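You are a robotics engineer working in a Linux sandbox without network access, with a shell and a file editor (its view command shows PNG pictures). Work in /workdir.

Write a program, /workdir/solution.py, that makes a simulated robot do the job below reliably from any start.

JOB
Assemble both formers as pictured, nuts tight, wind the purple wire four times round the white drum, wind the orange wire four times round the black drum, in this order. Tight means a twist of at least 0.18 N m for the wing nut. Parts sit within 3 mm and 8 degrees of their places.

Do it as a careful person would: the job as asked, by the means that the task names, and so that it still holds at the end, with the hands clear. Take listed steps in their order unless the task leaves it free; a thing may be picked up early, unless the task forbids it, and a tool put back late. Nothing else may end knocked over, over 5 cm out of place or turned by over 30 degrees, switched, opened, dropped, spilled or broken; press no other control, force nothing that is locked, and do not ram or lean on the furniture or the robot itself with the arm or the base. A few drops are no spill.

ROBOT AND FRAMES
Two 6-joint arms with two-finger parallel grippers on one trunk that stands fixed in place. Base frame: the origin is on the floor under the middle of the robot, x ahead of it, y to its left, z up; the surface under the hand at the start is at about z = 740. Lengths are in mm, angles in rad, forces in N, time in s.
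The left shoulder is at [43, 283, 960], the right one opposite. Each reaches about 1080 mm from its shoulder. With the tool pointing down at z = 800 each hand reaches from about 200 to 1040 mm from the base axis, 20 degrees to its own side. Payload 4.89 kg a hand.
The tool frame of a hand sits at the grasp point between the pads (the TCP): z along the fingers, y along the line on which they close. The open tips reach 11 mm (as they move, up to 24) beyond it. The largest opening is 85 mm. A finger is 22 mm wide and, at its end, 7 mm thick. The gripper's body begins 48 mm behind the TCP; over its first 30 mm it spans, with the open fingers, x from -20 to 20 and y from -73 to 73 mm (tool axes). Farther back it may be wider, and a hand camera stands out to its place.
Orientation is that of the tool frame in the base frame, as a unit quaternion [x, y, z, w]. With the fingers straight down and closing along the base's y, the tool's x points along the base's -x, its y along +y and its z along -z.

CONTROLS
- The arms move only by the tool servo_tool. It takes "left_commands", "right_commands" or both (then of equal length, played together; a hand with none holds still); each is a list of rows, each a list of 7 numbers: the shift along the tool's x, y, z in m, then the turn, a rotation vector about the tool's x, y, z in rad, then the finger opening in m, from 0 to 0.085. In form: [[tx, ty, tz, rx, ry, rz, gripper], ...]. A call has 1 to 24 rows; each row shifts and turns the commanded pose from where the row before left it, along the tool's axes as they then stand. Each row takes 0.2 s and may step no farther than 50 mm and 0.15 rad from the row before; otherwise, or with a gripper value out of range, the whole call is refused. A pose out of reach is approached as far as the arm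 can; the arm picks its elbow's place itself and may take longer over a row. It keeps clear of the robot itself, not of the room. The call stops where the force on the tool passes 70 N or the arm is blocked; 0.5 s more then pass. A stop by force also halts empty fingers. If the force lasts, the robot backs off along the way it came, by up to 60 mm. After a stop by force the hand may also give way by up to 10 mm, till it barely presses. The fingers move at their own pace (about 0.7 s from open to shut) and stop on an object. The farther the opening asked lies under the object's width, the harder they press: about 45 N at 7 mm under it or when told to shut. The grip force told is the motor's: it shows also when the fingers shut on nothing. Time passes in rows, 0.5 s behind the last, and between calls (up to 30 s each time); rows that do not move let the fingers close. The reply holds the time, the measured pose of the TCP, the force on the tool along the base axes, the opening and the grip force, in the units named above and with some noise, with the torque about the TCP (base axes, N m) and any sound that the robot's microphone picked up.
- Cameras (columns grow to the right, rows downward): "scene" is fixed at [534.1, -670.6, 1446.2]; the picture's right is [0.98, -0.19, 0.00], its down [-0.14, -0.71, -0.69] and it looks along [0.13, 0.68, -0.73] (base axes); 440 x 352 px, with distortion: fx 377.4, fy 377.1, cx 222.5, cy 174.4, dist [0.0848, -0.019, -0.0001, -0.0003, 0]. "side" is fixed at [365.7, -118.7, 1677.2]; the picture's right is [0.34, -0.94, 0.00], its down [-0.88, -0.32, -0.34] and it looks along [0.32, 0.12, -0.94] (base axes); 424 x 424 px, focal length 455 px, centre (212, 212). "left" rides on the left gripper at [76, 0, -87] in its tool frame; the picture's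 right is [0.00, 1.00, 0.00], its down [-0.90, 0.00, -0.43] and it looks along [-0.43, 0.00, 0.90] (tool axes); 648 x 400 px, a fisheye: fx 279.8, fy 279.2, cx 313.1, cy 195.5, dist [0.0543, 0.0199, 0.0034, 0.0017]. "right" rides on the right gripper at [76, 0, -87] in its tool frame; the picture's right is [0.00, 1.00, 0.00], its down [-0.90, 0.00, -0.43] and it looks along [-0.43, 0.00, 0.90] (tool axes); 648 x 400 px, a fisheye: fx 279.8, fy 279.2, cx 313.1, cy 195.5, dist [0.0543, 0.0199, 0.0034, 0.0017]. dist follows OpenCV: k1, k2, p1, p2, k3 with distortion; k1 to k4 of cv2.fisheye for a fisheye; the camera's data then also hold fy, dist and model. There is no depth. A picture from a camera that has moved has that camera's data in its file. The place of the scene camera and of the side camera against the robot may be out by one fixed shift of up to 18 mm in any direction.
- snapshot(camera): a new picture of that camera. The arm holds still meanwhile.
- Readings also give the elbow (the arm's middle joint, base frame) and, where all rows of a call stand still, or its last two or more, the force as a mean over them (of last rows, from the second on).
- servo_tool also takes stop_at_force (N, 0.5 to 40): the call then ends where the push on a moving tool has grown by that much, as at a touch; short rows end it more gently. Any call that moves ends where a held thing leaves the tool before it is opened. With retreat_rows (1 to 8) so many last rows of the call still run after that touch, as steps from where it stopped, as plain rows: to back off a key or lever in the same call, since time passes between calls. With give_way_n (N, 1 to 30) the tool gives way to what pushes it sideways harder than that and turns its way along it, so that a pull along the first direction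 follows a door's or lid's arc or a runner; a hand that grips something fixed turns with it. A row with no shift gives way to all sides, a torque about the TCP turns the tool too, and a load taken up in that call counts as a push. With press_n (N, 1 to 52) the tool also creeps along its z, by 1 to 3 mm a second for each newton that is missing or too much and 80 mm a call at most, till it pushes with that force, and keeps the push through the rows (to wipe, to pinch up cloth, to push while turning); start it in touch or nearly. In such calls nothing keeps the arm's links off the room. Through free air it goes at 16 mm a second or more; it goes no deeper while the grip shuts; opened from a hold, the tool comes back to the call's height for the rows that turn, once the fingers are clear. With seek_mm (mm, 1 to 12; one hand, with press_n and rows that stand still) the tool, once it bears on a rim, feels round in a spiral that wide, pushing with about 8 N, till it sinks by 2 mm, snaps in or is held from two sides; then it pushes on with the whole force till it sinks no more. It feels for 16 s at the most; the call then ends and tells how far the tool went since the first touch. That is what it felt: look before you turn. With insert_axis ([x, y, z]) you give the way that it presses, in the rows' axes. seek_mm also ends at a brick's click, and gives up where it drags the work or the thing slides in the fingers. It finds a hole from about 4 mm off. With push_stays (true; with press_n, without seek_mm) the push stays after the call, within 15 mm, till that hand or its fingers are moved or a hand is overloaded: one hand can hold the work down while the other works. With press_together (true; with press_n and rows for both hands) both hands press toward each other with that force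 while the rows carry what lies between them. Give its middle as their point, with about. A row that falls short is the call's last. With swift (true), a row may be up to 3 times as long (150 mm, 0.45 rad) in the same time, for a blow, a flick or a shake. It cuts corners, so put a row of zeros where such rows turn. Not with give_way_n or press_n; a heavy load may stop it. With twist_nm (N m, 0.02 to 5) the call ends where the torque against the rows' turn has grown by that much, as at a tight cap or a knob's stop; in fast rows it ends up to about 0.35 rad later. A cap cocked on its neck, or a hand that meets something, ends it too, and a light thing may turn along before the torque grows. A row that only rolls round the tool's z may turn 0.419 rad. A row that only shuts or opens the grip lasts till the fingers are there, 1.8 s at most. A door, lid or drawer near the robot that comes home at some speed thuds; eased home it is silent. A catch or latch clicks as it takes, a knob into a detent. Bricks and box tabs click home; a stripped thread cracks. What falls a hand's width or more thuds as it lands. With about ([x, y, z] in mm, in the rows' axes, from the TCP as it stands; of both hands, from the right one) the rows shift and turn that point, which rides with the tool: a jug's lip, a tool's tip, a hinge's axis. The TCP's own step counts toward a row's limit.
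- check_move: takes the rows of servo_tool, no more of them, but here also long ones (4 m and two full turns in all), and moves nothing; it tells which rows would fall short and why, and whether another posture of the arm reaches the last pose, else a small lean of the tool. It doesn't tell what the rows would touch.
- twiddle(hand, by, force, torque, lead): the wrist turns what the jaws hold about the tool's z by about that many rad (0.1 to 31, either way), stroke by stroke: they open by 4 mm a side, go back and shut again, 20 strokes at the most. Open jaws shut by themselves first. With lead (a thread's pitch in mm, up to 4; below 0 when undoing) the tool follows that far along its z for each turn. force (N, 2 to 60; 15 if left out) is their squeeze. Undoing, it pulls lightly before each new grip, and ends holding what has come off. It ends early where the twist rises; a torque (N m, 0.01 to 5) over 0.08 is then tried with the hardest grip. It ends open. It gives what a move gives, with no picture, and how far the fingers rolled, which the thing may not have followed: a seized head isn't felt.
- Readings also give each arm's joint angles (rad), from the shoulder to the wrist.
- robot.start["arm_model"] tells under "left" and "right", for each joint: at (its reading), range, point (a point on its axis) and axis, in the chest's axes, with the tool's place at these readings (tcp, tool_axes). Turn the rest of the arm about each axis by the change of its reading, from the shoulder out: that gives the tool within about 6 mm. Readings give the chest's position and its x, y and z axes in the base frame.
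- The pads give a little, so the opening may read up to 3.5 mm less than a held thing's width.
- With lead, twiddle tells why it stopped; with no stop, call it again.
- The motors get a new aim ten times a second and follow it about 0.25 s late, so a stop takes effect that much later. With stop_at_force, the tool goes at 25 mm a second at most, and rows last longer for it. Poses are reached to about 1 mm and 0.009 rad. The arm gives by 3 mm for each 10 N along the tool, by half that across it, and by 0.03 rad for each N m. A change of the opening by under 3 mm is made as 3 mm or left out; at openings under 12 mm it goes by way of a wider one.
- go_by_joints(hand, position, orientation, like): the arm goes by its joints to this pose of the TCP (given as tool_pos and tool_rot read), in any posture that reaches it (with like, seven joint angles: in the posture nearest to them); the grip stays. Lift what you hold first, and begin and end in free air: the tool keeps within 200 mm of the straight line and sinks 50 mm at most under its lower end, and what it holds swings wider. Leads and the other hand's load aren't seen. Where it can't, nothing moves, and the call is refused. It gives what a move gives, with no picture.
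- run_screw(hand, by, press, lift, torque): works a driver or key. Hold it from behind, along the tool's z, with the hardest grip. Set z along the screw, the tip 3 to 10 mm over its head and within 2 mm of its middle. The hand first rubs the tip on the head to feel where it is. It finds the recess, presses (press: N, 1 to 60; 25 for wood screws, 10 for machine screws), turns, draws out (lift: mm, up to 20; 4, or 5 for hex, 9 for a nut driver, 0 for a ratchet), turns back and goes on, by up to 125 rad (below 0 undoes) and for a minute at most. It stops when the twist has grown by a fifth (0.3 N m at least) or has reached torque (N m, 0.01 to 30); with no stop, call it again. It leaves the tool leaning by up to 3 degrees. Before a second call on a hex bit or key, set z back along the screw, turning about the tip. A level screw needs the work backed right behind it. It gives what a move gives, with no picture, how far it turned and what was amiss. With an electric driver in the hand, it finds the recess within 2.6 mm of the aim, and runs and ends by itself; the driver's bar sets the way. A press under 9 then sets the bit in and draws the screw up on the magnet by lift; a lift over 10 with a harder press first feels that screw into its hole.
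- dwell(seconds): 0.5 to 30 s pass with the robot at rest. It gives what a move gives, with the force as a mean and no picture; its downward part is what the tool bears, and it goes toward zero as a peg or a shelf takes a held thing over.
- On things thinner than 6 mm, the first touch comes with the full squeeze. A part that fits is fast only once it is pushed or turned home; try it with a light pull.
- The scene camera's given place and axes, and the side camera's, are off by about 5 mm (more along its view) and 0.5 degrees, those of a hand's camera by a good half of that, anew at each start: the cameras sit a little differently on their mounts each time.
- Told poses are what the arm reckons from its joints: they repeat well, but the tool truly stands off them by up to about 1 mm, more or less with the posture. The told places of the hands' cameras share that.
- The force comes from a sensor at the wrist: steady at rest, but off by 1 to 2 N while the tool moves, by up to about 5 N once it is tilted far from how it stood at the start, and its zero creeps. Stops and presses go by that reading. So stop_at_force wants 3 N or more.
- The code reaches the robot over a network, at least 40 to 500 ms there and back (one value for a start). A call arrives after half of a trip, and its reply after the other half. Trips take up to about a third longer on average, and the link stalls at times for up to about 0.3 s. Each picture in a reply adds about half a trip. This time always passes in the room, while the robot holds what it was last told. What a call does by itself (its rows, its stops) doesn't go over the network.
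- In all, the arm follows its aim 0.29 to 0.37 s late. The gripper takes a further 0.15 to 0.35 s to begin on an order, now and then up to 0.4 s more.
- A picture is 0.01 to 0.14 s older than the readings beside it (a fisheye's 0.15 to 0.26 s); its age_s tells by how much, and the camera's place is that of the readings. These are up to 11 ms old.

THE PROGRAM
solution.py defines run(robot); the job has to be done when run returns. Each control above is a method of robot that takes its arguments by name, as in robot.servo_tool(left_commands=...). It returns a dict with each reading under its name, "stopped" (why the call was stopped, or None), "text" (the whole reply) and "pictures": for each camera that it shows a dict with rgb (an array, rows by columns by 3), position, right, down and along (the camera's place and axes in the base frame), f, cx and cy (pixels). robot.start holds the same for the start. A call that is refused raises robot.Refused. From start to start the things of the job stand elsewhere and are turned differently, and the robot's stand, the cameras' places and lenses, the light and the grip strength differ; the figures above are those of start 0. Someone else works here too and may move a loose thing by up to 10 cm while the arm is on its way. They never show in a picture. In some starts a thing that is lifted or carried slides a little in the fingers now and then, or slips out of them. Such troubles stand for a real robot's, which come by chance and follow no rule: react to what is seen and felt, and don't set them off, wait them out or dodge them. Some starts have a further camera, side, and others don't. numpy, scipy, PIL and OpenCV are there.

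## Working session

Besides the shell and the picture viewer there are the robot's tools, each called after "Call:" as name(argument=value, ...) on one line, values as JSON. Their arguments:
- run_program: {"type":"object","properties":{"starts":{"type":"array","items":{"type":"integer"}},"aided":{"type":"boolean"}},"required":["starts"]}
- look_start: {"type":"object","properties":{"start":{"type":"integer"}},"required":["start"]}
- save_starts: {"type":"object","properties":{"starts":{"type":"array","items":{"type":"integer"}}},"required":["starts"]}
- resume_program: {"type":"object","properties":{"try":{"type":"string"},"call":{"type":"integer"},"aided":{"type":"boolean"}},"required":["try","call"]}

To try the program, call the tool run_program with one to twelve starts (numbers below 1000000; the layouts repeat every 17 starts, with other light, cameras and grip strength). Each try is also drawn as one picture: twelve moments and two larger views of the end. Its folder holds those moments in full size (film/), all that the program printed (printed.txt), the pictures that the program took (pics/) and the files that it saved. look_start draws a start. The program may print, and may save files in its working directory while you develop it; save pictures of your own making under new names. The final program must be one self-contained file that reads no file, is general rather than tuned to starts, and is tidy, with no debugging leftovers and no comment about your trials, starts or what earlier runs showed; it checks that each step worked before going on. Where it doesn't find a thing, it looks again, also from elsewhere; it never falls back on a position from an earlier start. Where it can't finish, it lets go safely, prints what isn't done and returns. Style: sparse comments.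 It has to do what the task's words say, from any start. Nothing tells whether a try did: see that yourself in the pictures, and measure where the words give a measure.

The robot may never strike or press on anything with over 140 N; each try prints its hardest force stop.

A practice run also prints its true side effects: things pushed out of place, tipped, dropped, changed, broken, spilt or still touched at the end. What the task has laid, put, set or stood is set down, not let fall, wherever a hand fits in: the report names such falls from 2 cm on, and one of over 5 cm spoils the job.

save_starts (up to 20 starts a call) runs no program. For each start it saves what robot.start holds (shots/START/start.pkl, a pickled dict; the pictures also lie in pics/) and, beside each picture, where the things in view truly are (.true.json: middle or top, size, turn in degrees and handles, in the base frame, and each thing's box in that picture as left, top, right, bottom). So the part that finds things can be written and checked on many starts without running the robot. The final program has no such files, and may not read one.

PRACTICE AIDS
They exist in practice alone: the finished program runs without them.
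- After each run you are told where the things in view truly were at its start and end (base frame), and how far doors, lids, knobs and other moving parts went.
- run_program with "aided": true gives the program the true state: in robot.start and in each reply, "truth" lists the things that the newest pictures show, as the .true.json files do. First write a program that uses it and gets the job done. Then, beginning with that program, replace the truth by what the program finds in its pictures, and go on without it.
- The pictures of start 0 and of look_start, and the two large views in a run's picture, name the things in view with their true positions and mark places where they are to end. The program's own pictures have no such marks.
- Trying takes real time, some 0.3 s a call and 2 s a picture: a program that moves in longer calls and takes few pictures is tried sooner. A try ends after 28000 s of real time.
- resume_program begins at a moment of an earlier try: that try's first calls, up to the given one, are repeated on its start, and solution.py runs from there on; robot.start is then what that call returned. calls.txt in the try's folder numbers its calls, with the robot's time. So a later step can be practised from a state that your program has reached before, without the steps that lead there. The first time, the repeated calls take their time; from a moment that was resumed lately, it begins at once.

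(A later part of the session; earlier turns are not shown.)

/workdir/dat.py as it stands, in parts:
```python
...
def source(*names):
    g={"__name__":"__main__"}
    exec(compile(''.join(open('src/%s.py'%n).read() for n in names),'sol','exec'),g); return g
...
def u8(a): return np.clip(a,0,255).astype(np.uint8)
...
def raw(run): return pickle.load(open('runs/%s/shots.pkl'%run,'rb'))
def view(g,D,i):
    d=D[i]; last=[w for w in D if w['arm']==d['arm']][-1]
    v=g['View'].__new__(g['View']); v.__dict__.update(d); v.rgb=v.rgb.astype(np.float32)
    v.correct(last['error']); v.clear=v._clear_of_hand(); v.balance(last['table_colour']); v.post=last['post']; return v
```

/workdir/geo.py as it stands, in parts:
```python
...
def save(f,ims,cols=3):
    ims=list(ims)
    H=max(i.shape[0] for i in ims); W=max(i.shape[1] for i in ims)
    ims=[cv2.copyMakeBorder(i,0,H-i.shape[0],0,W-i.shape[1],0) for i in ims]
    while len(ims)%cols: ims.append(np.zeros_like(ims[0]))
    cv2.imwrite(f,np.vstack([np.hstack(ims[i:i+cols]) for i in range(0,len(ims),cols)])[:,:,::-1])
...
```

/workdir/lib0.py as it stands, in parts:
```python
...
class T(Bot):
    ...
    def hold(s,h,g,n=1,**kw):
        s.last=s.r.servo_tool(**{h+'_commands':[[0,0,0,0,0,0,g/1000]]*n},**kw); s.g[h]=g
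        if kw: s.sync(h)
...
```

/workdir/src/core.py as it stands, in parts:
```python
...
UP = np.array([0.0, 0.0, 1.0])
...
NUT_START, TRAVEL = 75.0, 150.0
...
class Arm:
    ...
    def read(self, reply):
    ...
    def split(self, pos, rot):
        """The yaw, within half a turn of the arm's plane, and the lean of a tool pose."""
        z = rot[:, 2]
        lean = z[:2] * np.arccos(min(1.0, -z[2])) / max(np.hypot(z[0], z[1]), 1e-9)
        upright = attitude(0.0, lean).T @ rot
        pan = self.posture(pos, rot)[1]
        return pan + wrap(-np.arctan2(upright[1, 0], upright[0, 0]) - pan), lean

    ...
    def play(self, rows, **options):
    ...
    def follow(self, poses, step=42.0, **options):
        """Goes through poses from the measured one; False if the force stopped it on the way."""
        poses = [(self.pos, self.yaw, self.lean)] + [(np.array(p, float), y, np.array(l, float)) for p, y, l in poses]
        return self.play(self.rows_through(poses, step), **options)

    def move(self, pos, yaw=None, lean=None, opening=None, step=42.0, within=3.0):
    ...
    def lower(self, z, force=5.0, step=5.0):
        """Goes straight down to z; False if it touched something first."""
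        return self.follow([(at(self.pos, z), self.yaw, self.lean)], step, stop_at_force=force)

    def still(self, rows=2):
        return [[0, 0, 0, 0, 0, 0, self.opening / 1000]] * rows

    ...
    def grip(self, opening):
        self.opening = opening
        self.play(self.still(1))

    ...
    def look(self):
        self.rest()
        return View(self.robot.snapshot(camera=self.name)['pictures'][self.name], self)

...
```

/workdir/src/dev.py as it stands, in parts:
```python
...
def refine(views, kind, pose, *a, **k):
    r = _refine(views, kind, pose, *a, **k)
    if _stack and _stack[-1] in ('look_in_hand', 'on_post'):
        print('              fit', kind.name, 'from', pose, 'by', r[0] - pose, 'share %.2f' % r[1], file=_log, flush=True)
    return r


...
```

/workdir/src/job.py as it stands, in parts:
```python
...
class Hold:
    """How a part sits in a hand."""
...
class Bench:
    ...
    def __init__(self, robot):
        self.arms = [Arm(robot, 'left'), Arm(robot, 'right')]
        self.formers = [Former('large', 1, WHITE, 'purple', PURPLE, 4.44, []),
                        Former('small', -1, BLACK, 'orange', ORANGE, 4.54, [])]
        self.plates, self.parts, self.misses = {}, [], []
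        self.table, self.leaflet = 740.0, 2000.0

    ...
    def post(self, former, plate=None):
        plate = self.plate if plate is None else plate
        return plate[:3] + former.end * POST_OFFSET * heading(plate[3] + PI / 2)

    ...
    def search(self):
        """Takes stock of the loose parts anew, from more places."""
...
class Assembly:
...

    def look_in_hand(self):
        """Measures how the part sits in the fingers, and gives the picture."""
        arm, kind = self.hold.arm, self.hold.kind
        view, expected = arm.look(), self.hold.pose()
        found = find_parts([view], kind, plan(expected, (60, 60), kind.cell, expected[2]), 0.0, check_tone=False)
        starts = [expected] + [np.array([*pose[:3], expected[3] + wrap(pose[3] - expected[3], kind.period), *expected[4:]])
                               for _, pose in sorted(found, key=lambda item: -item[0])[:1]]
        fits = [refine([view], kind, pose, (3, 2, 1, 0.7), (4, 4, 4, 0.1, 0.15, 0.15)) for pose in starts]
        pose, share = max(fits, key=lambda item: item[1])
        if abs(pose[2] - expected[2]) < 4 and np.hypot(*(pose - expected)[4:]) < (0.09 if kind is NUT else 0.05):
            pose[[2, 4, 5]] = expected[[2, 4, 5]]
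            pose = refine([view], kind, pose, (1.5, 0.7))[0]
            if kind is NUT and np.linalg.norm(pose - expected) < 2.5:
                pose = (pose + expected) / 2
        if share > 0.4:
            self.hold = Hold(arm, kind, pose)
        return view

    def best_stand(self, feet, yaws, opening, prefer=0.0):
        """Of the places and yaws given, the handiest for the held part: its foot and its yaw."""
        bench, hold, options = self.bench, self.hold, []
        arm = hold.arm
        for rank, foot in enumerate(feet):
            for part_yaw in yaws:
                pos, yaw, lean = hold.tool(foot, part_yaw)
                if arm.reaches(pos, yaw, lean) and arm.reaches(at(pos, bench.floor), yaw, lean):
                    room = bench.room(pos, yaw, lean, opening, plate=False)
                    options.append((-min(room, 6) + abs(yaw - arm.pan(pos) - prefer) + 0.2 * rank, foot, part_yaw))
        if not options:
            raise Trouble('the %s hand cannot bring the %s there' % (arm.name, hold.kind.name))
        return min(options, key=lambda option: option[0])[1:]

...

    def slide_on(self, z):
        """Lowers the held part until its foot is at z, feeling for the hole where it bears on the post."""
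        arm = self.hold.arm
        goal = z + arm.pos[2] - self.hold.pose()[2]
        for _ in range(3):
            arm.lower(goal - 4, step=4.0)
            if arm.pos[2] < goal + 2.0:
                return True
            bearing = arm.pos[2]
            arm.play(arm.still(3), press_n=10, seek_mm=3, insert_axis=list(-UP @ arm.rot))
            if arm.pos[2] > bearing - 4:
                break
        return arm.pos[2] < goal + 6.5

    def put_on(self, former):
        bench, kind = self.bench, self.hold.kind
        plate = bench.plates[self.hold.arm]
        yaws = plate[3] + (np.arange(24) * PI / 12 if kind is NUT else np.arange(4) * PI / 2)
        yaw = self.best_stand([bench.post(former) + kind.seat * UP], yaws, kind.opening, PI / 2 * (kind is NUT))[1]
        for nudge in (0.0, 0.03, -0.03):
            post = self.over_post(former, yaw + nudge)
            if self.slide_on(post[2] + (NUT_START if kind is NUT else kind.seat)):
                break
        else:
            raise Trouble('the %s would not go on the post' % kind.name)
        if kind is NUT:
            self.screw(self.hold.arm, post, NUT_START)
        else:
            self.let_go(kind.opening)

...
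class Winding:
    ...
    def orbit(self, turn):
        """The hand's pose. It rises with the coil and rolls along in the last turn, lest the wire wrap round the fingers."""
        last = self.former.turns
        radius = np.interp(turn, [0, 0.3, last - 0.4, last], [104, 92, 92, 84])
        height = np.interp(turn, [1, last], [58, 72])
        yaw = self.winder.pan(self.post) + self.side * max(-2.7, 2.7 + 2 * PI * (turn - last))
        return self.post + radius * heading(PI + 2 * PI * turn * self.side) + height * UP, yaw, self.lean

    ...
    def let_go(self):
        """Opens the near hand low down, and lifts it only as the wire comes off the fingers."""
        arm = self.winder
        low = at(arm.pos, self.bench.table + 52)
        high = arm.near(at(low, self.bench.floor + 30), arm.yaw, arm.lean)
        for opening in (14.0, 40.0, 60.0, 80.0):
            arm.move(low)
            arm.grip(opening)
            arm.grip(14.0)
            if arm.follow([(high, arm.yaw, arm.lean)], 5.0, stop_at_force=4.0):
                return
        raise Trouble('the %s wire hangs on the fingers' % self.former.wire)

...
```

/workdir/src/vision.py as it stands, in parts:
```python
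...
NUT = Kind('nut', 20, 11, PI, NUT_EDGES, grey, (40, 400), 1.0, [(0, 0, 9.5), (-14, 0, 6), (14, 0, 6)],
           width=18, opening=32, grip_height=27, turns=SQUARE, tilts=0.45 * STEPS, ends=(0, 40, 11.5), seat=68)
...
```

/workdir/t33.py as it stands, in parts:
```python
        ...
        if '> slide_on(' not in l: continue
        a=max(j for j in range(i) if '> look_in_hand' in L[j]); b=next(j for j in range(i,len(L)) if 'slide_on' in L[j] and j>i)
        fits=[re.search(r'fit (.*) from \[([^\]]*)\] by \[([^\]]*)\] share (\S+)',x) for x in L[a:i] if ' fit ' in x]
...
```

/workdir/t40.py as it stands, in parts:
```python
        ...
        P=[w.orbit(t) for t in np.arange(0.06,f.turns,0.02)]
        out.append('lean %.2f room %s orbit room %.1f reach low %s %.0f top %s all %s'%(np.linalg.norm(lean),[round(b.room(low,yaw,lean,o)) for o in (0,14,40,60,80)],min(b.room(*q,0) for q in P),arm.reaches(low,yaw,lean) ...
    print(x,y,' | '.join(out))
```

```bash
cd /workdir && cat dat.py; cat t33.py; python - <<'E'
from dat import *
from PIL import Image
ims=[]
import glob
for run in ['044_start92','044_start89','044_start81','044_start70','043_start51','043_start57']:
    D=raw(run); L=open('runs/%s/log.txt'%run).read().split('\n')
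    for i,d in enumerate(D):
        if d['tag'].endswith('look_in_hand') and d['gap']<21:
            im=cv2.resize(u8(255*(d['rgb'][150:300,235:395]/255.)**0.7),None,fx=2,fy=2,interpolation=cv2.INTER_CUBIC)
            cv2.putText(im,'%s:%d %s'%(run[-2:],i,d['arm']),(4,16),0,0.5,(255,255,0),1); ims.append(im)
while len(ims)%5: ims.append(0*ims[0])
Image.fromarray(np.vstack([np.hstack(ims[i:i+5]) for i in range(0,len(ims),5)])).save('v/a.png')
E
```

```text
import pickle, glob, types, numpy as np, cv2
from geo import save
def source(*names):
    g={"__name__":"__main__"}
    exec(compile(''.join(open('src/%s.py'%n).read() for n in names),'sol','exec'),g); return g
def views(g,f):
    out=[]
    for d in pickle.load(open(f,'rb')):
        arm=types.SimpleNamespace(pos=d['pos'],rot=d['rot'],gap=d['gap'],camera_error=np.zeros(6),table_colour=np.full(3,125.))
        v=g['View'](d['pic'],arm); v.tag=d['tag']; v.arm=d['arm']; v.truth=d.get('truth'); out.append(v)
    return out
def show(v,mask=True):
    im=v.rgb.astype(np.uint8).copy()
    if mask: cv2.drawContours(im,cv2.findContours(v.clear,cv2.RETR_LIST,cv2.CHAIN_APPROX_SIMPLE)[0],-1,(255,0,0),1)
    cv2.putText(im,v.arm[0]+' '+v.tag,(4,16),0,0.6,(255,255,0),1); return im
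FS=sorted(glob.glob('runs/02[23]_start*/data.pkl'),key=lambda f:int(f.split('start')[1].split('/')[0]))
def num(f): return int(f.split('start')[1].split('/')[0])
def grid(c,hx,hy,res,z):
    x=np.arange(-hx,hx,res); y=np.arange(-hy,hy,res)
    P=np.zeros((len(x),len(y),3)); P[...,0]=c[0]-x[:,None]; P[...,1]=c[1]-y[None]; P[...,2]=z; return P
def u8(a): return np.clip(a,0,255).astype(np.uint8)
def target(v):
    name=v.tag[6:]; d=np.array([0,np.sin(0.0),0])
    c=[t for t in v.truth if t['name']==name]
    want=v.centre+[0,-70]
    return min(c,key=lambda t:np.linalg.norm(v.project(np.array(t['centre'],float))-want)) if c else None

def ready(g,f):
    cal=pickle.load(open('cal.pkl','rb')); V=views(g,f)
    for arm in ('left','right'):
        W=[v for v in V if v.arm==arm]; pose,err=cal[num(f),arm]
        c,ok=W[0].sample(g['plan'](pose,(150,330),5,740)); col=np.median(c[ok],0)
        for v in W: v.correct(err); v.balance(col); v.plate=pose
    return V

def shots(g,run):
    out=[]
    for d in pickle.load(open('runs/%s/shots.pkl'%run,'rb')):
        v=g['View'].__new__(g['View']); v.__dict__.update(d); v.rgb=v.rgb.astype(np.float32)
        v.clear=v._clear_of_hand(); v.balance(d['table_colour']); out.append(v)
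    for v in out:
        last=[w for w in out if w.arm==v.arm][-1]
        v.correct(last.error); v.balance(last.table_colour); v.post=last.post
    return out

def raw(run): return pickle.load(open('runs/%s/shots.pkl'%run,'rb'))
def view(g,D,i):
    d=D[i]; last=[w for w in D if w['arm']==d['arm']][-1]
    v=g['View'].__new__(g['View']); v.__dict__.update(d); v.rgb=v.rgb.astype(np.float32)
    v.correct(last['error']); v.clear=v._clear_of_hand(); v.balance(last['table_colour']); v.post=last['post']; return v
import re,glob,sys,numpy as np,collections
np.set_printoptions(precision=2,suppress=True,linewidth=200)
R=collections.defaultdict(list)
for f in sorted(glob.glob('runs/%s_*/log.txt'%(sys.argv[1] if sys.argv[1:] else '0[34][04-7]'))):
    L=open(f).read().split('\n')
    for i,l in enumerate(L):
        if '> slide_on(' not in l: continue
        a=max(j for j in range(i) if '> look_in_hand' in L[j]); b=next(j for j in range(i,len(L)) if 'slide_on' in L[j] and j>i)
        fits=[re.search(r'fit (.*) from \[([^\]]*)\] by \[([^\]]*)\] share (\S+)',x) for x in L[a:i] if ' fit ' in x]
        P=[(m.group(1),np.array(m.group(2).split(),float),np.array(m.group(3).split(),float),float(m.group(4))) for m in fits]
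        free=[p for p in P if np.any(p[2][[2,4,5]]!=0)]
        if not free: continue
        exp=free[0][1]; best=max(free,key=lambda p:p[3]); d=best[1]+best[2]-exp
        R[best[0]].append((f[5:-8],np.hypot(*d[:2]),d[2],np.hypot(*d[4:]),d[3],best[3],sum('seek' in x for x in L[i:b])))
for k,v in R.items():
    A=np.array([x[1:] for x in v]); print(k,len(v),'xy,z,tilt,yaw,share,seek: median',np.median(A,0),'p90',np.percentile(np.abs(A),90,0),'seek rate %.2f'%(A[:,5]>0).mean())
    for x in v:
        if x[1]>2.4 or abs(x[2])>2.4 or x[3]>0.065 or (k!='nut' and x[6]): print('    ',x[0],np.array(x[1:]))
```

View /workdir/v/a.png

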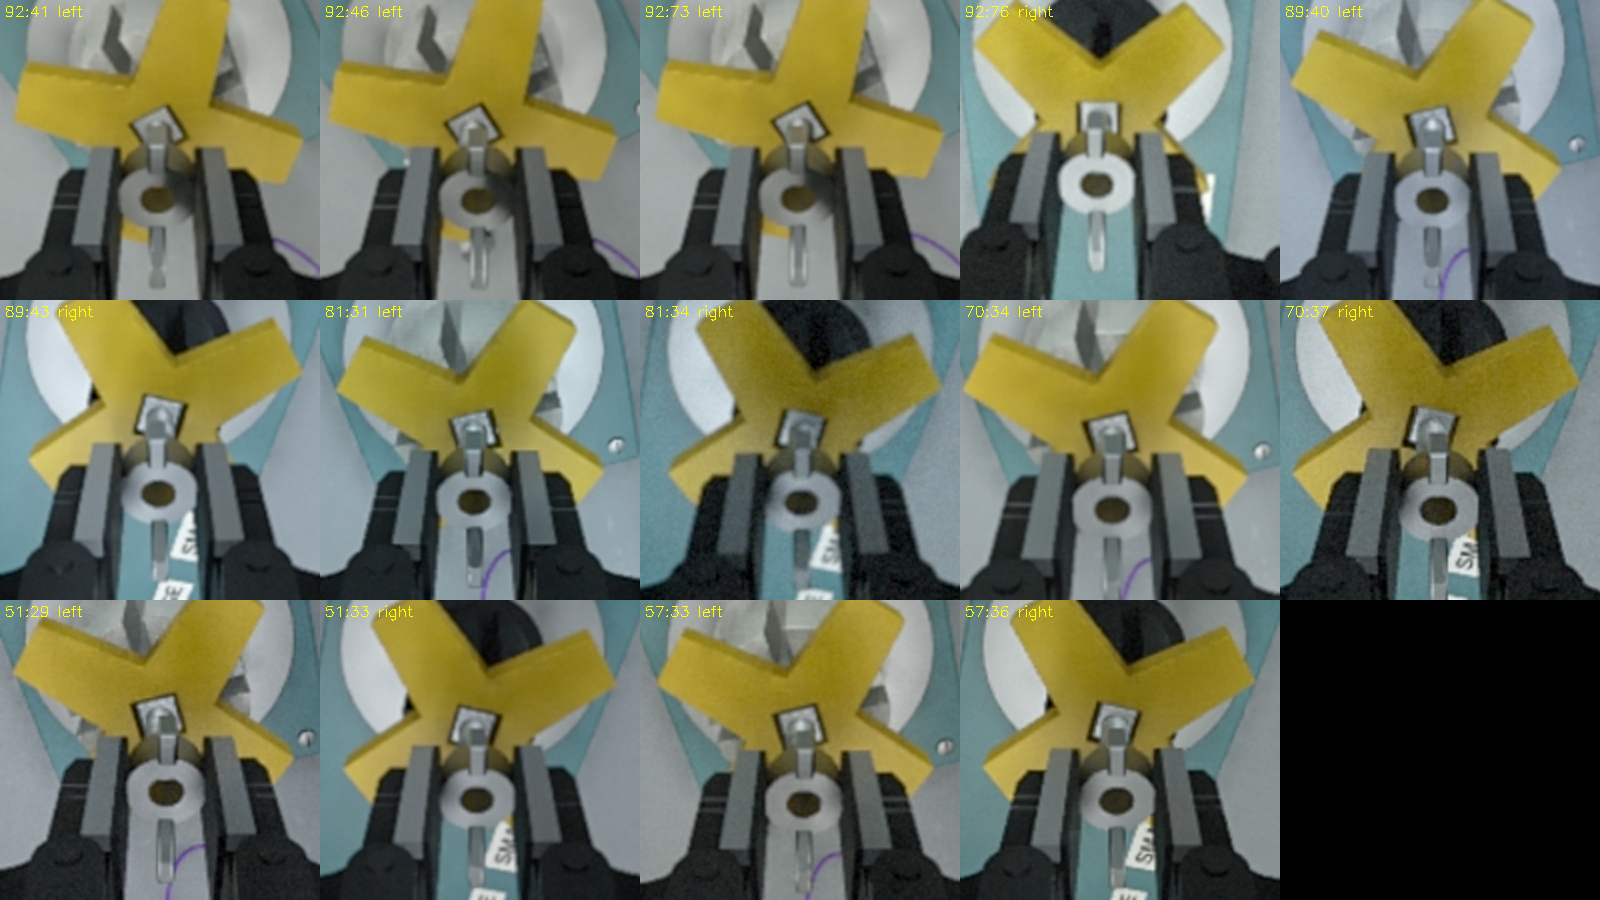

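```bash
cd /workdir && cat > t41.py <<'E'
import re,glob,sys,collections
from dat import *
np.set_printoptions(precision=2,suppress=True,linewidth=200)
g=source('core','vision','job'); K={k.name:k for k in g['STANDING']}
cases=[]
for f in sorted(glob.glob('runs/0[34][03-7]_*/log.txt')):
    run=f.split('/')[1]
    if int(run[:3])<36: continue
    L=open(f).read().split('\n')
    try: D=raw(run)
    except Exception: continue
    for a,l in enumerate(L):
        if '> look_in_hand' not in l: continue
        b=next((j for j in range(a,len(L)) if '< look_in_hand' in L[j]),None)
        if b is None: continue
        i=int(next(x for x in L[a:b] if 'picture' in x).split()[-1])
        fits=[re.search(r'fit (.*) from \[([^\]]*)\] by \[([^\]]*)\] share (\S+)',x) for x in L[a:b] if ' fit ' in x]
        P=[(m.group(1),np.array(m.group(2).split(),float),np.array(m.group(3).split(),float),float(m.group(4))) for m in fits]
        free=[p for p in P if np.any(p[2][[2,4,5]]!=0)]
        if not free: continue
        exp=free[0][1]; best=max(free,key=lambda p:p[3]); v=view(g,D,i); kind=K[best[0]]
        pose,share=g['refine']([v],kind,exp,(2.5,1.5,0.7))
        cases.append((kind.name,run,i,((pose-exp)[:3]@v.tool)[:2],(pose-exp)[3],share,((best[1]+best[2]-exp)[:3]@v.tool),np.hypot(*(best[1]+best[2]-exp)[4:]),best[3]))
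pickle.dump(cases,open('inhand.pkl','wb'))
for k in K:
    C=[c for c in cases if c[0]==k]; A=np.array([[*c[3],c[4],c[5],c[8]] for c in C])
    print(k,len(C),'mean',A.mean(0),'sd',A.std(0),'min',A.min(0),'max',A.max(0))
    for c in C:
        if np.hypot(*c[3])>1.6 or c[5]<0.5 or c[8]-c[5]>0.18: print('   ',c[1],c[2],c[3],'yaw %.2f share %.2f | free'%c[4:6],c[6],'tilt %.2f share %.2f'%c[7:])
E
python t41.py
```

```text
white drum 18 mean [-0.3   0.08  0.    0.7   0.72] sd [0.48 0.51 0.01 0.07 0.05] min [-1.38 -0.92 -0.01  0.57  0.65] max [0.72 0.83 0.01 0.85 0.85]
black drum 18 mean [-0.23  0.11  0.    0.82  0.82] sd [0.62 0.67 0.01 0.08 0.08] min [-1.67 -1.79 -0.01  0.66  0.64] max [0.79 1.29 0.01 0.94 0.96]
    036_start18 42 [-1.17 -1.79] yaw -0.01 share 0.85 | free [-0.53 -1.57 -0.13] tilt 0.01 share 0.83
    040_start37 20 [-1.67  0.16] yaw -0.01 share 0.75 | free [-1.05 -0.01 -0.61] tilt 0.00 share 0.77
star 33 mean [-0.03  0.06 -0.    0.85  0.91] sd [1.   0.71 0.   0.07 0.02] min [-1.54 -1.54 -0.01  0.6   0.85] max [2.68 1.78 0.01 0.92 0.96]
    036_start18 67 [ 2.68 -1.54] yaw -0.01 share 0.70 | free [ 1.36 -1.29  2.22] tilt 0.01 share 0.89
    036_start18 81 [ 2.55 -0.65] yaw -0.01 share 0.68 | free [ 0.96 -0.42  2.54] tilt 0.01 share 0.91
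    040_start37 23 [1.31 0.18] yaw -0.01 share 0.60 | free [0.1  0.62 2.48] tilt 0.01 share 0.94
    040_start39 23 [-0.39  1.78] yaw -0.00 share 0.86 | free [ 0.64  1.8  -1.28] tilt 0.01 share 0.92
nut 39 mean [-0.44 -0.24  0.    0.77  0.82] sd [0.79 0.82 0.01 0.1  0.1 ] min [-1.87 -1.58 -0.02  0.52  0.57] max [1.75 1.69 0.02 0.95 0.95]
    036_start18 116 [ 0.54 -1.58] yaw 0.00 share 0.95 | free [ 1.39 -1.44 -0.38] tilt 0.02 share 0.87
    036_start18 146 [ 1.75 -1.24] yaw 0.00 share 0.77 | free [ 0.85 -1.07  0.41] tilt 0.05 share 0.81
    040_start48 34 [-0.75 -1.44] yaw -0.00 share 0.87 | free [-1.65 -1.44  0.76] tilt 0.03 share 0.93
    043_start51 29 [-1.87  1.45] yaw -0.01 share 0.80 | free [-2.16  1.37 -0.14] tilt 0.03 share 0.84
    043_start57 33 [-1.61  0.32] yaw 0.01 share 0.76 | free [-3.19  0.31  1.4 ] tilt 0.05 share 0.81
    043_start57 36 [-1.42  1.07] yaw -0.00 share 0.82 | free [-2.88  0.9   1.24] tilt 0.05 share 0.88
    043_start61 29 [-1.82  0.07] yaw 0.01 share 0.78 | free [-2.48 -0.01  0.14] tilt 0.04 share 0.88
    044_start70 37 [-1.52  1.69] yaw -0.00 share 0.82 | free [-2.23  1.86  0.12] tilt 0.06 share 0.88
```

```bash
cd /workdir && python - <<'E'
s=open('src/job.py').read()
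def rep(a,b,n=1):
    global s
    assert s.count(a)==n,(s.count(a),a)
    s=s.replace(a,b)
a=s.index("    def look_in_hand(self):"); b=s.index("    def best_stand(")
s=s[:a]+'''    def look_in_hand(self):
        """Measures how the part sits in the fingers, and gives the picture. It has slid only if that fits far better."""
        arm, kind = self.hold.arm, self.hold.kind
        view, expected = arm.look(), self.hold.pose()
        pose, share = refine([view], kind, expected, (2.5, 1.5, 0.7))
        if kind is NUT:
            pose = (pose + expected) / 2
        fits = [(pose, share)]
        for sunk in (0, 5):
            start = expected - [0, 0, sunk, 0, 0, 0]
            pose, share = refine([view], kind, start, (3, 2, 1, 0.7), (4, 4, 4, 0.1, 0.15, 0.15))
            fits.append((pose, share - 0.17))
        pose, share = max(fits, key=lambda item: item[1])
        if share > 0.4:
            self.hold = Hold(arm, kind, pose)
        return view

'''+s[b:]
a=s.index("    def slide_on(self"); b=s.index("    def put_on(")
s=s[:a]+'''    def slide_on(self, foot):
        """Lowers the held part until its foot is there, feeling for the hole where it bears on the post."""
        arm = self.hold.arm
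        goal = foot[2] + arm.pos[2] - self.hold.pose()[2]
        for _ in range(3):
            arm.lower(goal - 4, step=4.0)
            bearing = arm.pos[2]
            if bearing < goal + 2:
                break
            arm.play(arm.still(3), press_n=10, seek_mm=3, insert_axis=list(-UP @ arm.rot))
            if arm.pos[2] > bearing - 4:
                break
        return arm.pos[2] < goal + 6.5 and np.linalg.norm((self.hold.pose()[:3] - foot)[:2]) < 4.5

'''+s[b:]
rep("self.slide_on(post[2] + (NUT_START if kind is NUT else kind.seat))","self.slide_on(post + (NUT_START if kind is NUT else kind.seat) * UP)")
rep("PURPLE, 4.44, []","PURPLE, 4.39, []")
rep("ORANGE, 4.54, []","ORANGE, 4.48, []")
rep("[104, 92, 92, 84]","[104, 92, 92, 80]")
rep("""        for opening in (14.0, 40.0, 60.0, 80.0):
            arm.move(low)
            arm.grip(opening)
            arm.grip(14.0)
            if arm.follow([(high, arm.yaw, arm.lean)], 5.0, stop_at_force=4.0):
""","""        for opening, pull in ((14, 4), (60, 4), (80, 4), (80, 5), (80, 7), (80, 10), (80, 15)):
            arm.move(low)
            arm.grip(opening)
            arm.grip(14.0)
            if arm.follow([(high, arm.yaw, arm.lean)], 5.0, stop_at_force=pull):
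""")
open('src/job.py','w').write(s)
E
python t40.py | sed 's/orbit room//g;s/reach low//g' | cut -c1-200
cat > t42.py <<'E'
# how far the hand moved sideways in slide_on, and the free fit from a sunk start
import re,glob,numpy as np
def pos(l): return np.array(re.search(r'-> \[([^\]]*)\]',l).group(1).split(),float)
out=[]
for f in sorted(glob.glob('runs/0[34][03-7]_*/log.txt')):
    L=open(f).read().split('\n')
    for i,l in enumerate(L):
        if '> slide_on(' in l:
            b=next((j for j in range(i+1,len(L)) if 'slide_on' in L[j]))
            P=[pos(x) for x in L[i-4:b] if '#' in x]
            if len(P)>1: out.append((round(float(np.linalg.norm((P[-1]-P[0])[:2])),1),f[5:16],L[b].split()[-1],l.split('(')[1][:3]))
print(len(out),sorted(out)[-8:])
E
python t42.py
python - <<'E'
import re
s=open('t41.py').read()
s=s.replace("        cases.append(","        best=max([g['refine']([v],kind,exp-[0,0,k,0,0,0],(3,2,1,0.7),(4,4,4,0.1,0.15,0.15)) for k in (0,5)],key=lambda x:x[1]); best=(0,exp,best[0]-exp,best[1])\n        cases.append(")
s=s.replace("np.hypot(*c[3])>1.6 or c[5]<0.5 or c[8]-c[5]>0.18","c[8]-c[5]>0.12")
exec(s)
E
```

```text
703 -75 lean 0.00 room [17, 16, 17, 20, 24]  14.1  True 722 top 746.0 all True | lean 0.00 room [8, 8, 10, 9, 11]  14.1  True 655 top 682.0 all True
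803 25 lean 0.00 room [17, 17, 19, 22, 26]  14.1  True 765 top 788.0 all True | lean 0.00 room [6, 5, 4, 7, 8]  14.1  True 785 top 807.0 all True
703 -25 lean 0.00 room [17, 17, 19, 22, 27]  14.1  True 696 top 721.0 all True | lean 0.00 room [7, 6, 6, 7, 8]  14.1  True 673 top 699.0 all True
803 -75 lean 0.12 room [14, 14, 16, 19, 23]  8.3  True 779 top 799.0 all True | lean 0.00 room [9, 9, 11, 9, 12]  14.1  True 751 top 774.0 all True
803 -25 lean 0.00 room [17, 17, 20, 23, 28]  14.1  True 786 top 808.0 all True | lean 0.00 room [8, 7, 7, 7, 9]  14.1  True 767 top 790.0 all True
753 -125 lean 0.04 room [16, 15, 15, 18, 21]  12.2  True 781 top 803.0 all True | lean 0.00 room [11, 11, 12, 11, 14]  14.1  True 689 top 714.0 all True
703 75 lean 0.00 room [17, 16, 18, 20, 24]  14.1  True 653 top 679.0 all True | lean 0.00 room [4, 2, 3, 2, 8]  14.1  True 716 top 740.0 all True
803 -125 lean 0.20 room [12, 12, 13, 15, 19]  4.4  True 785 top 804.0 all True | lean 0.00 room [11, 11, 12, 11, 14]  14.1  True 738 top 762.0 all True
753 25 lean 0.00 room [17, 17, 19, 22, 27]  14.1  True 719 top 743.0 all True | lean 0.00 room [6, 4, 4, 6, 8]  14.1  True 739 top 762.0 all True
178 [(2.3, '034_start20', 'True', '799'), (2.3, '036_start18', 'True', '815'), (2.3, '040_start37', 'True', '798'), (2.4, '034_start32', 'True', '814'), (2.4, '044_start92', 'True', '814'), (3.3, '040_start39', 'True', '814'), (3.5, '044_start89', 'True', '814'), (9.0, '044_start92', 'True', '814')]
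white drum 18 mean [-0.3   0.08  0.    0.7   0.72] sd [0.48 0.51 0.01 0.07 0.05] min [-1.38 -0.92 -0.01  0.57  0.65] max [0.72 0.83 0.01 0.85 0.85]
black drum 18 mean [-0.23  0.11  0.    0.82  0.82] sd [0.62 0.67 0.01 0.08 0.08] min [-1.67 -1.79 -0.01  0.66  0.64] max [0.79 1.29 0.01 0.94 0.96]
star 33 mean [-0.03  0.06 -0.    0.85  0.91] sd [1.   0.71 0.   0.07 0.02] min [-1.54 -1.54 -0.01  0.6   0.85] max [2.68 1.78 0.01 0.92 0.96]
    036_start18 67 [ 2.68 -1.54] yaw -0.01 share 0.70 | free [ 1.36 -1.29  2.21] tilt 0.01 share 0.89
    036_start18 81 [ 2.55 -0.65] yaw -0.01 share 0.68 | free [ 0.97 -0.42  2.53] tilt 0.01 share 0.91
    040_start37 23 [1.31 0.18] yaw -0.01 share 0.60 | free [0.07 0.63 2.53] tilt 0.01 share 0.94
nut 39 mean [-0.44 -0.24  0.    0.77  0.81] sd [0.79 0.82 0.01 0.1  0.1 ] min [-1.87 -1.58 -0.02  0.52  0.56] max [1.75 1.69 0.02 0.95 0.95]
```

```bash
cd /workdir && python t32.py 044 | cut -c1-190; grep -n "! \|> mount\|< on_post\|> search\|> set_down\|< take" runs/044_start89/log.txt | grep -v "! fetch\|! put_on" | cut -c1-160 | sed -n 1,40p; n=$(grep -n "> slide_on(814" runs/044_start89/log.txt | tail -1 | cut -d: -f1); sed -n "$((n-9)),$((n+16))p" runs/044_start89/log.txt | tr -s ' ' | cut -c1-170
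```

```text
044_start70 foot 76.1 seek 0 F [-0.6  0.6] about -0.5 moved [ 0.3  1.1 -0.5] F [-0.2  0.6  4.2] [' True'] [-0.19 -1.05 0. -0.01 0. 0. ] 0.73
044_start70 foot 75.1 seek 0 F [ 0.4 -0.4] about -0.6 moved [-0.5  1.8 -0.7] F [ 3.9 -1.5  4.5] [' True'] [ 0.33 -0.63 0. -0. 0. 0. ] 0.81
044_start81 foot 76.0 seek 0 F [ 0.  -0.9] about 0.0 moved [-0.1  0.  -1. ] F [ 0.3 -3.8  2.7] [' True'] [-0.39 -1.52 0. -0. 0. 0. ] 0.80
044_start81 foot 75.3 seek 0 F [ 0.  -0.7] about -0.6 moved [-0.2 -0.4 -0.6] F [ 1.  -2.3  5.2] [' True'] [ 0.29 -1.65 0. 0.01 0. 0. ] 0.73
044_start89 foot 75.7 seek 1 F [-0.1  0. ] about -3.5 moved [ 0.7  3.4 -0.8] F [-3.4 -8.5  2.9] [' True'] [0.08 0.64 0. 0.01 0. 0. ] 0.23
044_start89 foot 75.8 seek 0 F [ 0.1 -0.6] about 0.5 moved [-0.2 -0.9 -0.8] F [-0.1 -0.1  4.8] [' True'] [ 0.37 -1.4 0. -0. 0. 0. ] 0.82
044_start92 foot 73.7 seek 1 F [ 0.5 -0.4] about -2.8 moved [ 5.5 22.1 -0.6] F [-2.  44.9  6.7] [' True'] [-0.71 0.02 1.15 -0.11 -0.02 -0.05] 0.23
044_start92 foot 76.2 seek 1 F [0.9 0.2] about -3.4 moved [6.9 8.4 1.2] F [7.6 6.  7.6] [' True'] [-1.97 2.34 2.11 -0.03 0.2 -0.27] 0.41
044_start92 foot 74.5 seek 1 F [0.2 1.1] about 0.4 moved [-5.9 -1.9 -1. ] F [-16.5  -0.3   5.4] [' True'] [-0.45 -0.52 2.7 -0.06 -0.05 0.01] 0.25
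044_start92 foot 75.8 seek 0 F [0.3 0.1] about 0.4 moved [-0.1  0.5 -0.7] F [-2.5  2.8  5.8] [' True'] [-0.05 -1.3 0. -0.01 0. 0. ] 0.90
58:  85.7 > mount(white drum, large)
77: 113.1     < take = G(right [ 891.11 -146.63  782.99] yaw 0.04 lean [0. 0.] open 72 direct True)
108: 133.0   < on_post = [802.35  35.78 755.36   0.     0.     0.  ]
109: 133.0 > mount(black drum, small)
130: 156.4     < take = G(left [901.3   -4.11 783.74] yaw -0.27 lean [ 0.14 -0.04] open 60 direct False)
131: 156.4     > set_down(right)
160: 189.7     < take = G(right [802.67 -73.93 791.99] yaw 0.01 lean [0. 0.] open 60 direct True)
192: 209.5   < on_post = [ 803.1  -183.74  753.08   -0.      0.      0.  ]
193: 209.5 > mount(star, large)
213: 230.9     < take = G(left [932.23 183.13 762.29] yaw 0.06 lean [0. 0.] open 68 direct True)
243: 248.8   < on_post = [803.37  35.1  799.12  -0.     0.     0.  ]
244: 248.8 > mount(star, small)
264: 270.1     < take = G(right [ 931.48 -247.81  762.29] yaw -0.10 lean [0. 0.] open 68 direct True)
271: 273.3       ! carry: Trouble('what the right hand held slipped out')
272: 273.3     ! over_post: Trouble('what the right hand held slipped out')
284: 280.9   < on_post = [ 801.96 -184.2   798.68    0.      0.      0.  ]
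285: 280.9 > mount(nut, large)
288: 280.9       > search()
339: 356.9     < take = G(right [726.49  32.38 773.99] yaw 0.47 lean [0. 0.] open 54 direct False)
340: 356.9     > set_down(left)
369: 389.1     < take = G(left [803.54 -73.52 774.99] yaw -1.58 lean [0. 0.] open 32 direct True)
512: 572.4   < on_post = [803.36  35.54 808.1    0.73   0.     0.  ]
513: 572.4 > mount(nut, small)
533: 593.8     < take = G(right [664.98 -49.37 766.99] yaw -0.45 lean [0. 0.] open 32 direct True)
676: 763.2   < on_post = [ 802.69 -183.8   808.33    1.31    0.      0.  ]
 fit nut from [782.06 16.38 830.4 2.69 0. 0. ] by [0.12 0.92 0. 0.03 0. 0. ] share 0.32
 fit nut from [805.06 -13.62 830.4 0.63 0. 0. ] by [ 0.4 0.98 0. -0.09 0. 0. ] share 0.20
 fit nut from [775.06 -0.62 830.4 1.36 0. 0. ] by [ 1.03 -0.22 0. 0.1 0. 0. ] share 0.26
 fit nut from [803.06 35.38 830.4 -1.83 0.01 0. ] by [ 0.82 3.04 -2.57 -0. -0. 0.05] share 0.85
 fit nut from [803.2 36.01 830.4 -1.83 0.01 0. ] by [ 0.69 2.46 -2.62 -0. -0. 0.05] share 0.85
 fit nut from [803.88 38.43 830.4 -1.83 0.01 0. ] by [0.08 0.64 0. 0.01 0. 0. ] share 0.23
 397.6 < look_in_hand = view
 399.9 #187 l servo1 -> [801.9 31.9 856.8] gap 18.1 F [ 0. 0.5 -0.6] tz 0.01 
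 399.9 < over_post = [803.34 35.36 739.89]
 399.9 > slide_on(814.89)
 401.8 #188 l servo5 {'stop_at_force': 5.0} -> [801.6 32. 849.8] gap 18.1 F [0.3 0. 1.1] tz 0.00 stopped in row 4 (left hand): the force on the tool changed by as much 
 408.7 #189 l servo3 {'press_n': 10, 'seek_mm': 3} -> [803. 35.2 843.1] gap 18.1 F [-0.3 -0.4 0.9] tz 0.01 stopped in row 3 (left hand): it sank and bears again, or is he
 410.3 #190 l servo2 {'stop_at_force': 5.0} -> [803. 35.2 843.1] gap 18.1 F [-0.1 0. 0.5] tz 0.02 stopped in row 2 (left hand): the force on the tool changed by as much 
 410.3 < slide_on = True
 410.3 > screw(left, [803.34 35.36 739.89], 75.00)
 410.3 > start_thread(left)
 416.1 #191 l servo24 {'about': [np.float64(-3.534784109832343), 0, 0]} -> [803.7 38.6 842.3] gap 16.3 F [-3.4 -8.5 2.9] tz 0.03 
 417.9 #192 l servo2 {'stop_at_force': 6.0} -> [803.7 38.6 842.4] gap 16.3 F [-0.3 -0.7 -0.5] tz 0.01 stopped in row 2 (left hand): the force on the tool changed by as mu
 417.9 < start_thread = [[803.35 36.9 842.7 ], True]
 417.9 > regrip(left, [803.35 36.9 842.7 ], 814.27, 1.31)
 421.3 #193 l servo9 -> [803.7 38.7 842.2] gap 50.0 F [-0.5 -0.1 0.1] tz 0.01 
 422.6 #194 l servo1 -> [803.1 37.3 843.6] gap 50.0 F [-0.7 0.4 -0.1] tz 0.00 
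 425.1 #195 l servo1 -> [803.6 37.3 843.6] gap 16.7 F [-0.4 0.2 -0.1] tz -0.02 
 425.1 < regrip = 0.00
 425.1 > stroke(left, 0.00, 0.40)
 427.9 #196 l servo8 {'twist_nm': 0.14} -> [802.6 33.3 842.7] gap 16.7 F [-2. -7.2 -0.2] tz 0.02 
```

```bash
cd /workdir && awk 'length>120{print FILENAME":"FNR": "$0}' src/core.py src/vision.py src/job.py
```

```text
src/core.py:143:         """Where the wrist is against the shoulder (out, up), the direction of the arm's plane, and its last joint's angle."""
src/vision.py:20:     return np.array([[x + radius * c, y + radius * s, z, c, s, 0, sign] for c, s in zip(np.cos(angles), np.sin(angles))])
src/vision.py:87:     """For each edge point: whether a step in brightness lies near it, its pixel, and the picture's direction across it."""
src/vision.py:127:         return np.concatenate([errors / (1 + errors**2 / softness**2)**0.375, 2 * (values - prior[free]) / spread[free]])
src/vision.py:161:     discs = [slopes(views, grey, placed(circle(0, s * POST_OFFSET, 20, FLANGE_TOP, 0), pose)[:, :3].reshape(4, -1, 3), 1)[4].mean()
src/vision.py:185:     slot = polygon([(radius - 1, slot_half[1]), (12.1, slot_half[0]), (12.1, -slot_half[0]), (radius - 1, -slot_half[1])],
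src/vision.py:220:         edges = np.column_stack([hull[i] - (ends[i] - s)[:, None] * way, 0 * s + 8, way[:, 1], -way[:, 0], 0 * s, 0 * s])
src/vision.py:269: STAR = Kind('star', 9, 9, PI / 2, STAR_EDGES, yellow, (100, 400), 2.0, [(0, 0, 21)] + [(*xy, 13) for xy in box(0, 0, 22, 22)],
src/vision.py:273: LYING_WHITE = Kind('toppled white drum', 54, 45, PI, partial(lying_drum_edges, 27, 1), grey, (115, 400), 3.0, [(0, 0, 35)],
src/vision.py:276: LYING_BLACK = Kind('toppled black drum', 42, 30, PI, partial(lying_drum_edges, 21, -1), grey, (0, 75), 3.0, [(0, 0, 31)],
src/vision.py:279: LYING_NUTS = tuple(Kind('toppled nut', 18, 8, 2 * PI, partial(lying_nut_edges, nut_pieces(pitch, roll)), grey, (0, 400), 2.0,
src/vision.py:281:                         grip_at=(-4, 12.6 * roll), turns=(6, 11, 12, 13, 18), tilts=0.3 * STEPS[4:], ends=(-8, 15, 4), upright=NUT)
src/vision.py:282:                    for pitch, roll, width, height in ((PI / 2, 0.38, 28, 30.8), (PI / 2, -0.38, 28, 30.8), (2.25, 0, 40, 24.5)))
src/vision.py:353:             pose, share = refine(near, kind, np.array([*grid[cell], yaw, 0, 0]), (10, 6, 3, 2), (15, 15, 5, 0.5, 0, 0.15))
src/vision.py:379:             score = np.mean([match(field, kind.edges(view, pose), 1.0, [yaw])[0] for view, field in zip(near, fields)], 0)
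src/job.py:109:                 discs += [(*(part.pose[:3] + about_z(part.pose[3]) @ (x, y, 0))[:2], radius, part.pose[2] + part.kind.height)
src/job.py:160:                 for turn, tilt, distance in ((0, 0, 240), (-1.9, -0.3, 270), (-0.6, 0.4, 240), (1.0, -0.3, 270), (2.4, 0.2, 240))]
src/job.py:162:         plate, share, error = fit(views, red, plate_outline, plate, np.array([20, 20, 3, 0.1, 0, 0]), (9, 5, 3, 1.5, 1), np.zeros(6))
src/job.py:183:             views += self.looks(arm, self.wide_aims(arm) + [(middle + (x, 300 * arm.side), 360, 0.0) for x in (-80, 130)]
src/job.py:201:                     for merit, pose in (item for grid in grids for item in find_parts(views, kind, grid, least, tilted=fallen)):
src/job.py:225:         pairs = [(np.linalg.norm((new.pose - old.pose)[:2]), new, old) for new in fresh for old in stale if new.kind is old.kind]
src/job.py:248:             x, width, rise = kind.ends if by_ends else (kind.grip_at[0], kind.width, kind.grip_height - tip_reach(kind.width))
src/job.py:261:                 cost += 6 * by_ends + 2 * (k % 6 > 0) + 10 * abs(heel) + 4 * abs(tilt - 0.38 * (kind.upright is not NUT))
src/job.py:269:                     yield cost + extra - min(room, 5), Grasp(arm, hover, pos, yaw, lean, opening, width, by_ends, direct)
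src/job.py:319:             pose[:3] += (16 if part.kind.upright is NUT else 22.5) * heading(grasp.yaw) - part.kind.height / 2 * axes_of(pose)[:, 0]
src/job.py:342:         """Measures how the part sits in the fingers, and gives the picture. It has slid only if that fits far better."""
src/job.py:381:         spots = [(0, 0), (-14, 8), (-20, 16), (-30, 16), (-100, 0), (-100, 60), (-100, -60), (-140, 0), (110, 0), (110, 90)]
src/job.py:439:         """Half a turn under a light push. Gives the stud's axis, and whether a light pull shows the thread has caught."""
src/job.py:513:                 seen, share = refine([view], kind, pose, (2.5 + 20 * slack, 1.5, 1), (1 + 20 * slack, 1 + 20 * slack, 3, 0.1, slack, slack))
src/job.py:575:     """Winds one wire. The far hand lifts it by its finger tips and offers the end to the near hand, which carries it round."""
src/job.py:681:         """The hand's pose. It rises with the coil and rolls along in the last turn, lest the wire wrap round the fingers."""
src/job.py:779:     steps += [('winding the %s wire' % former.wire, lambda former=former: Winding(bench, former).run()) for former in bench.formers]
```

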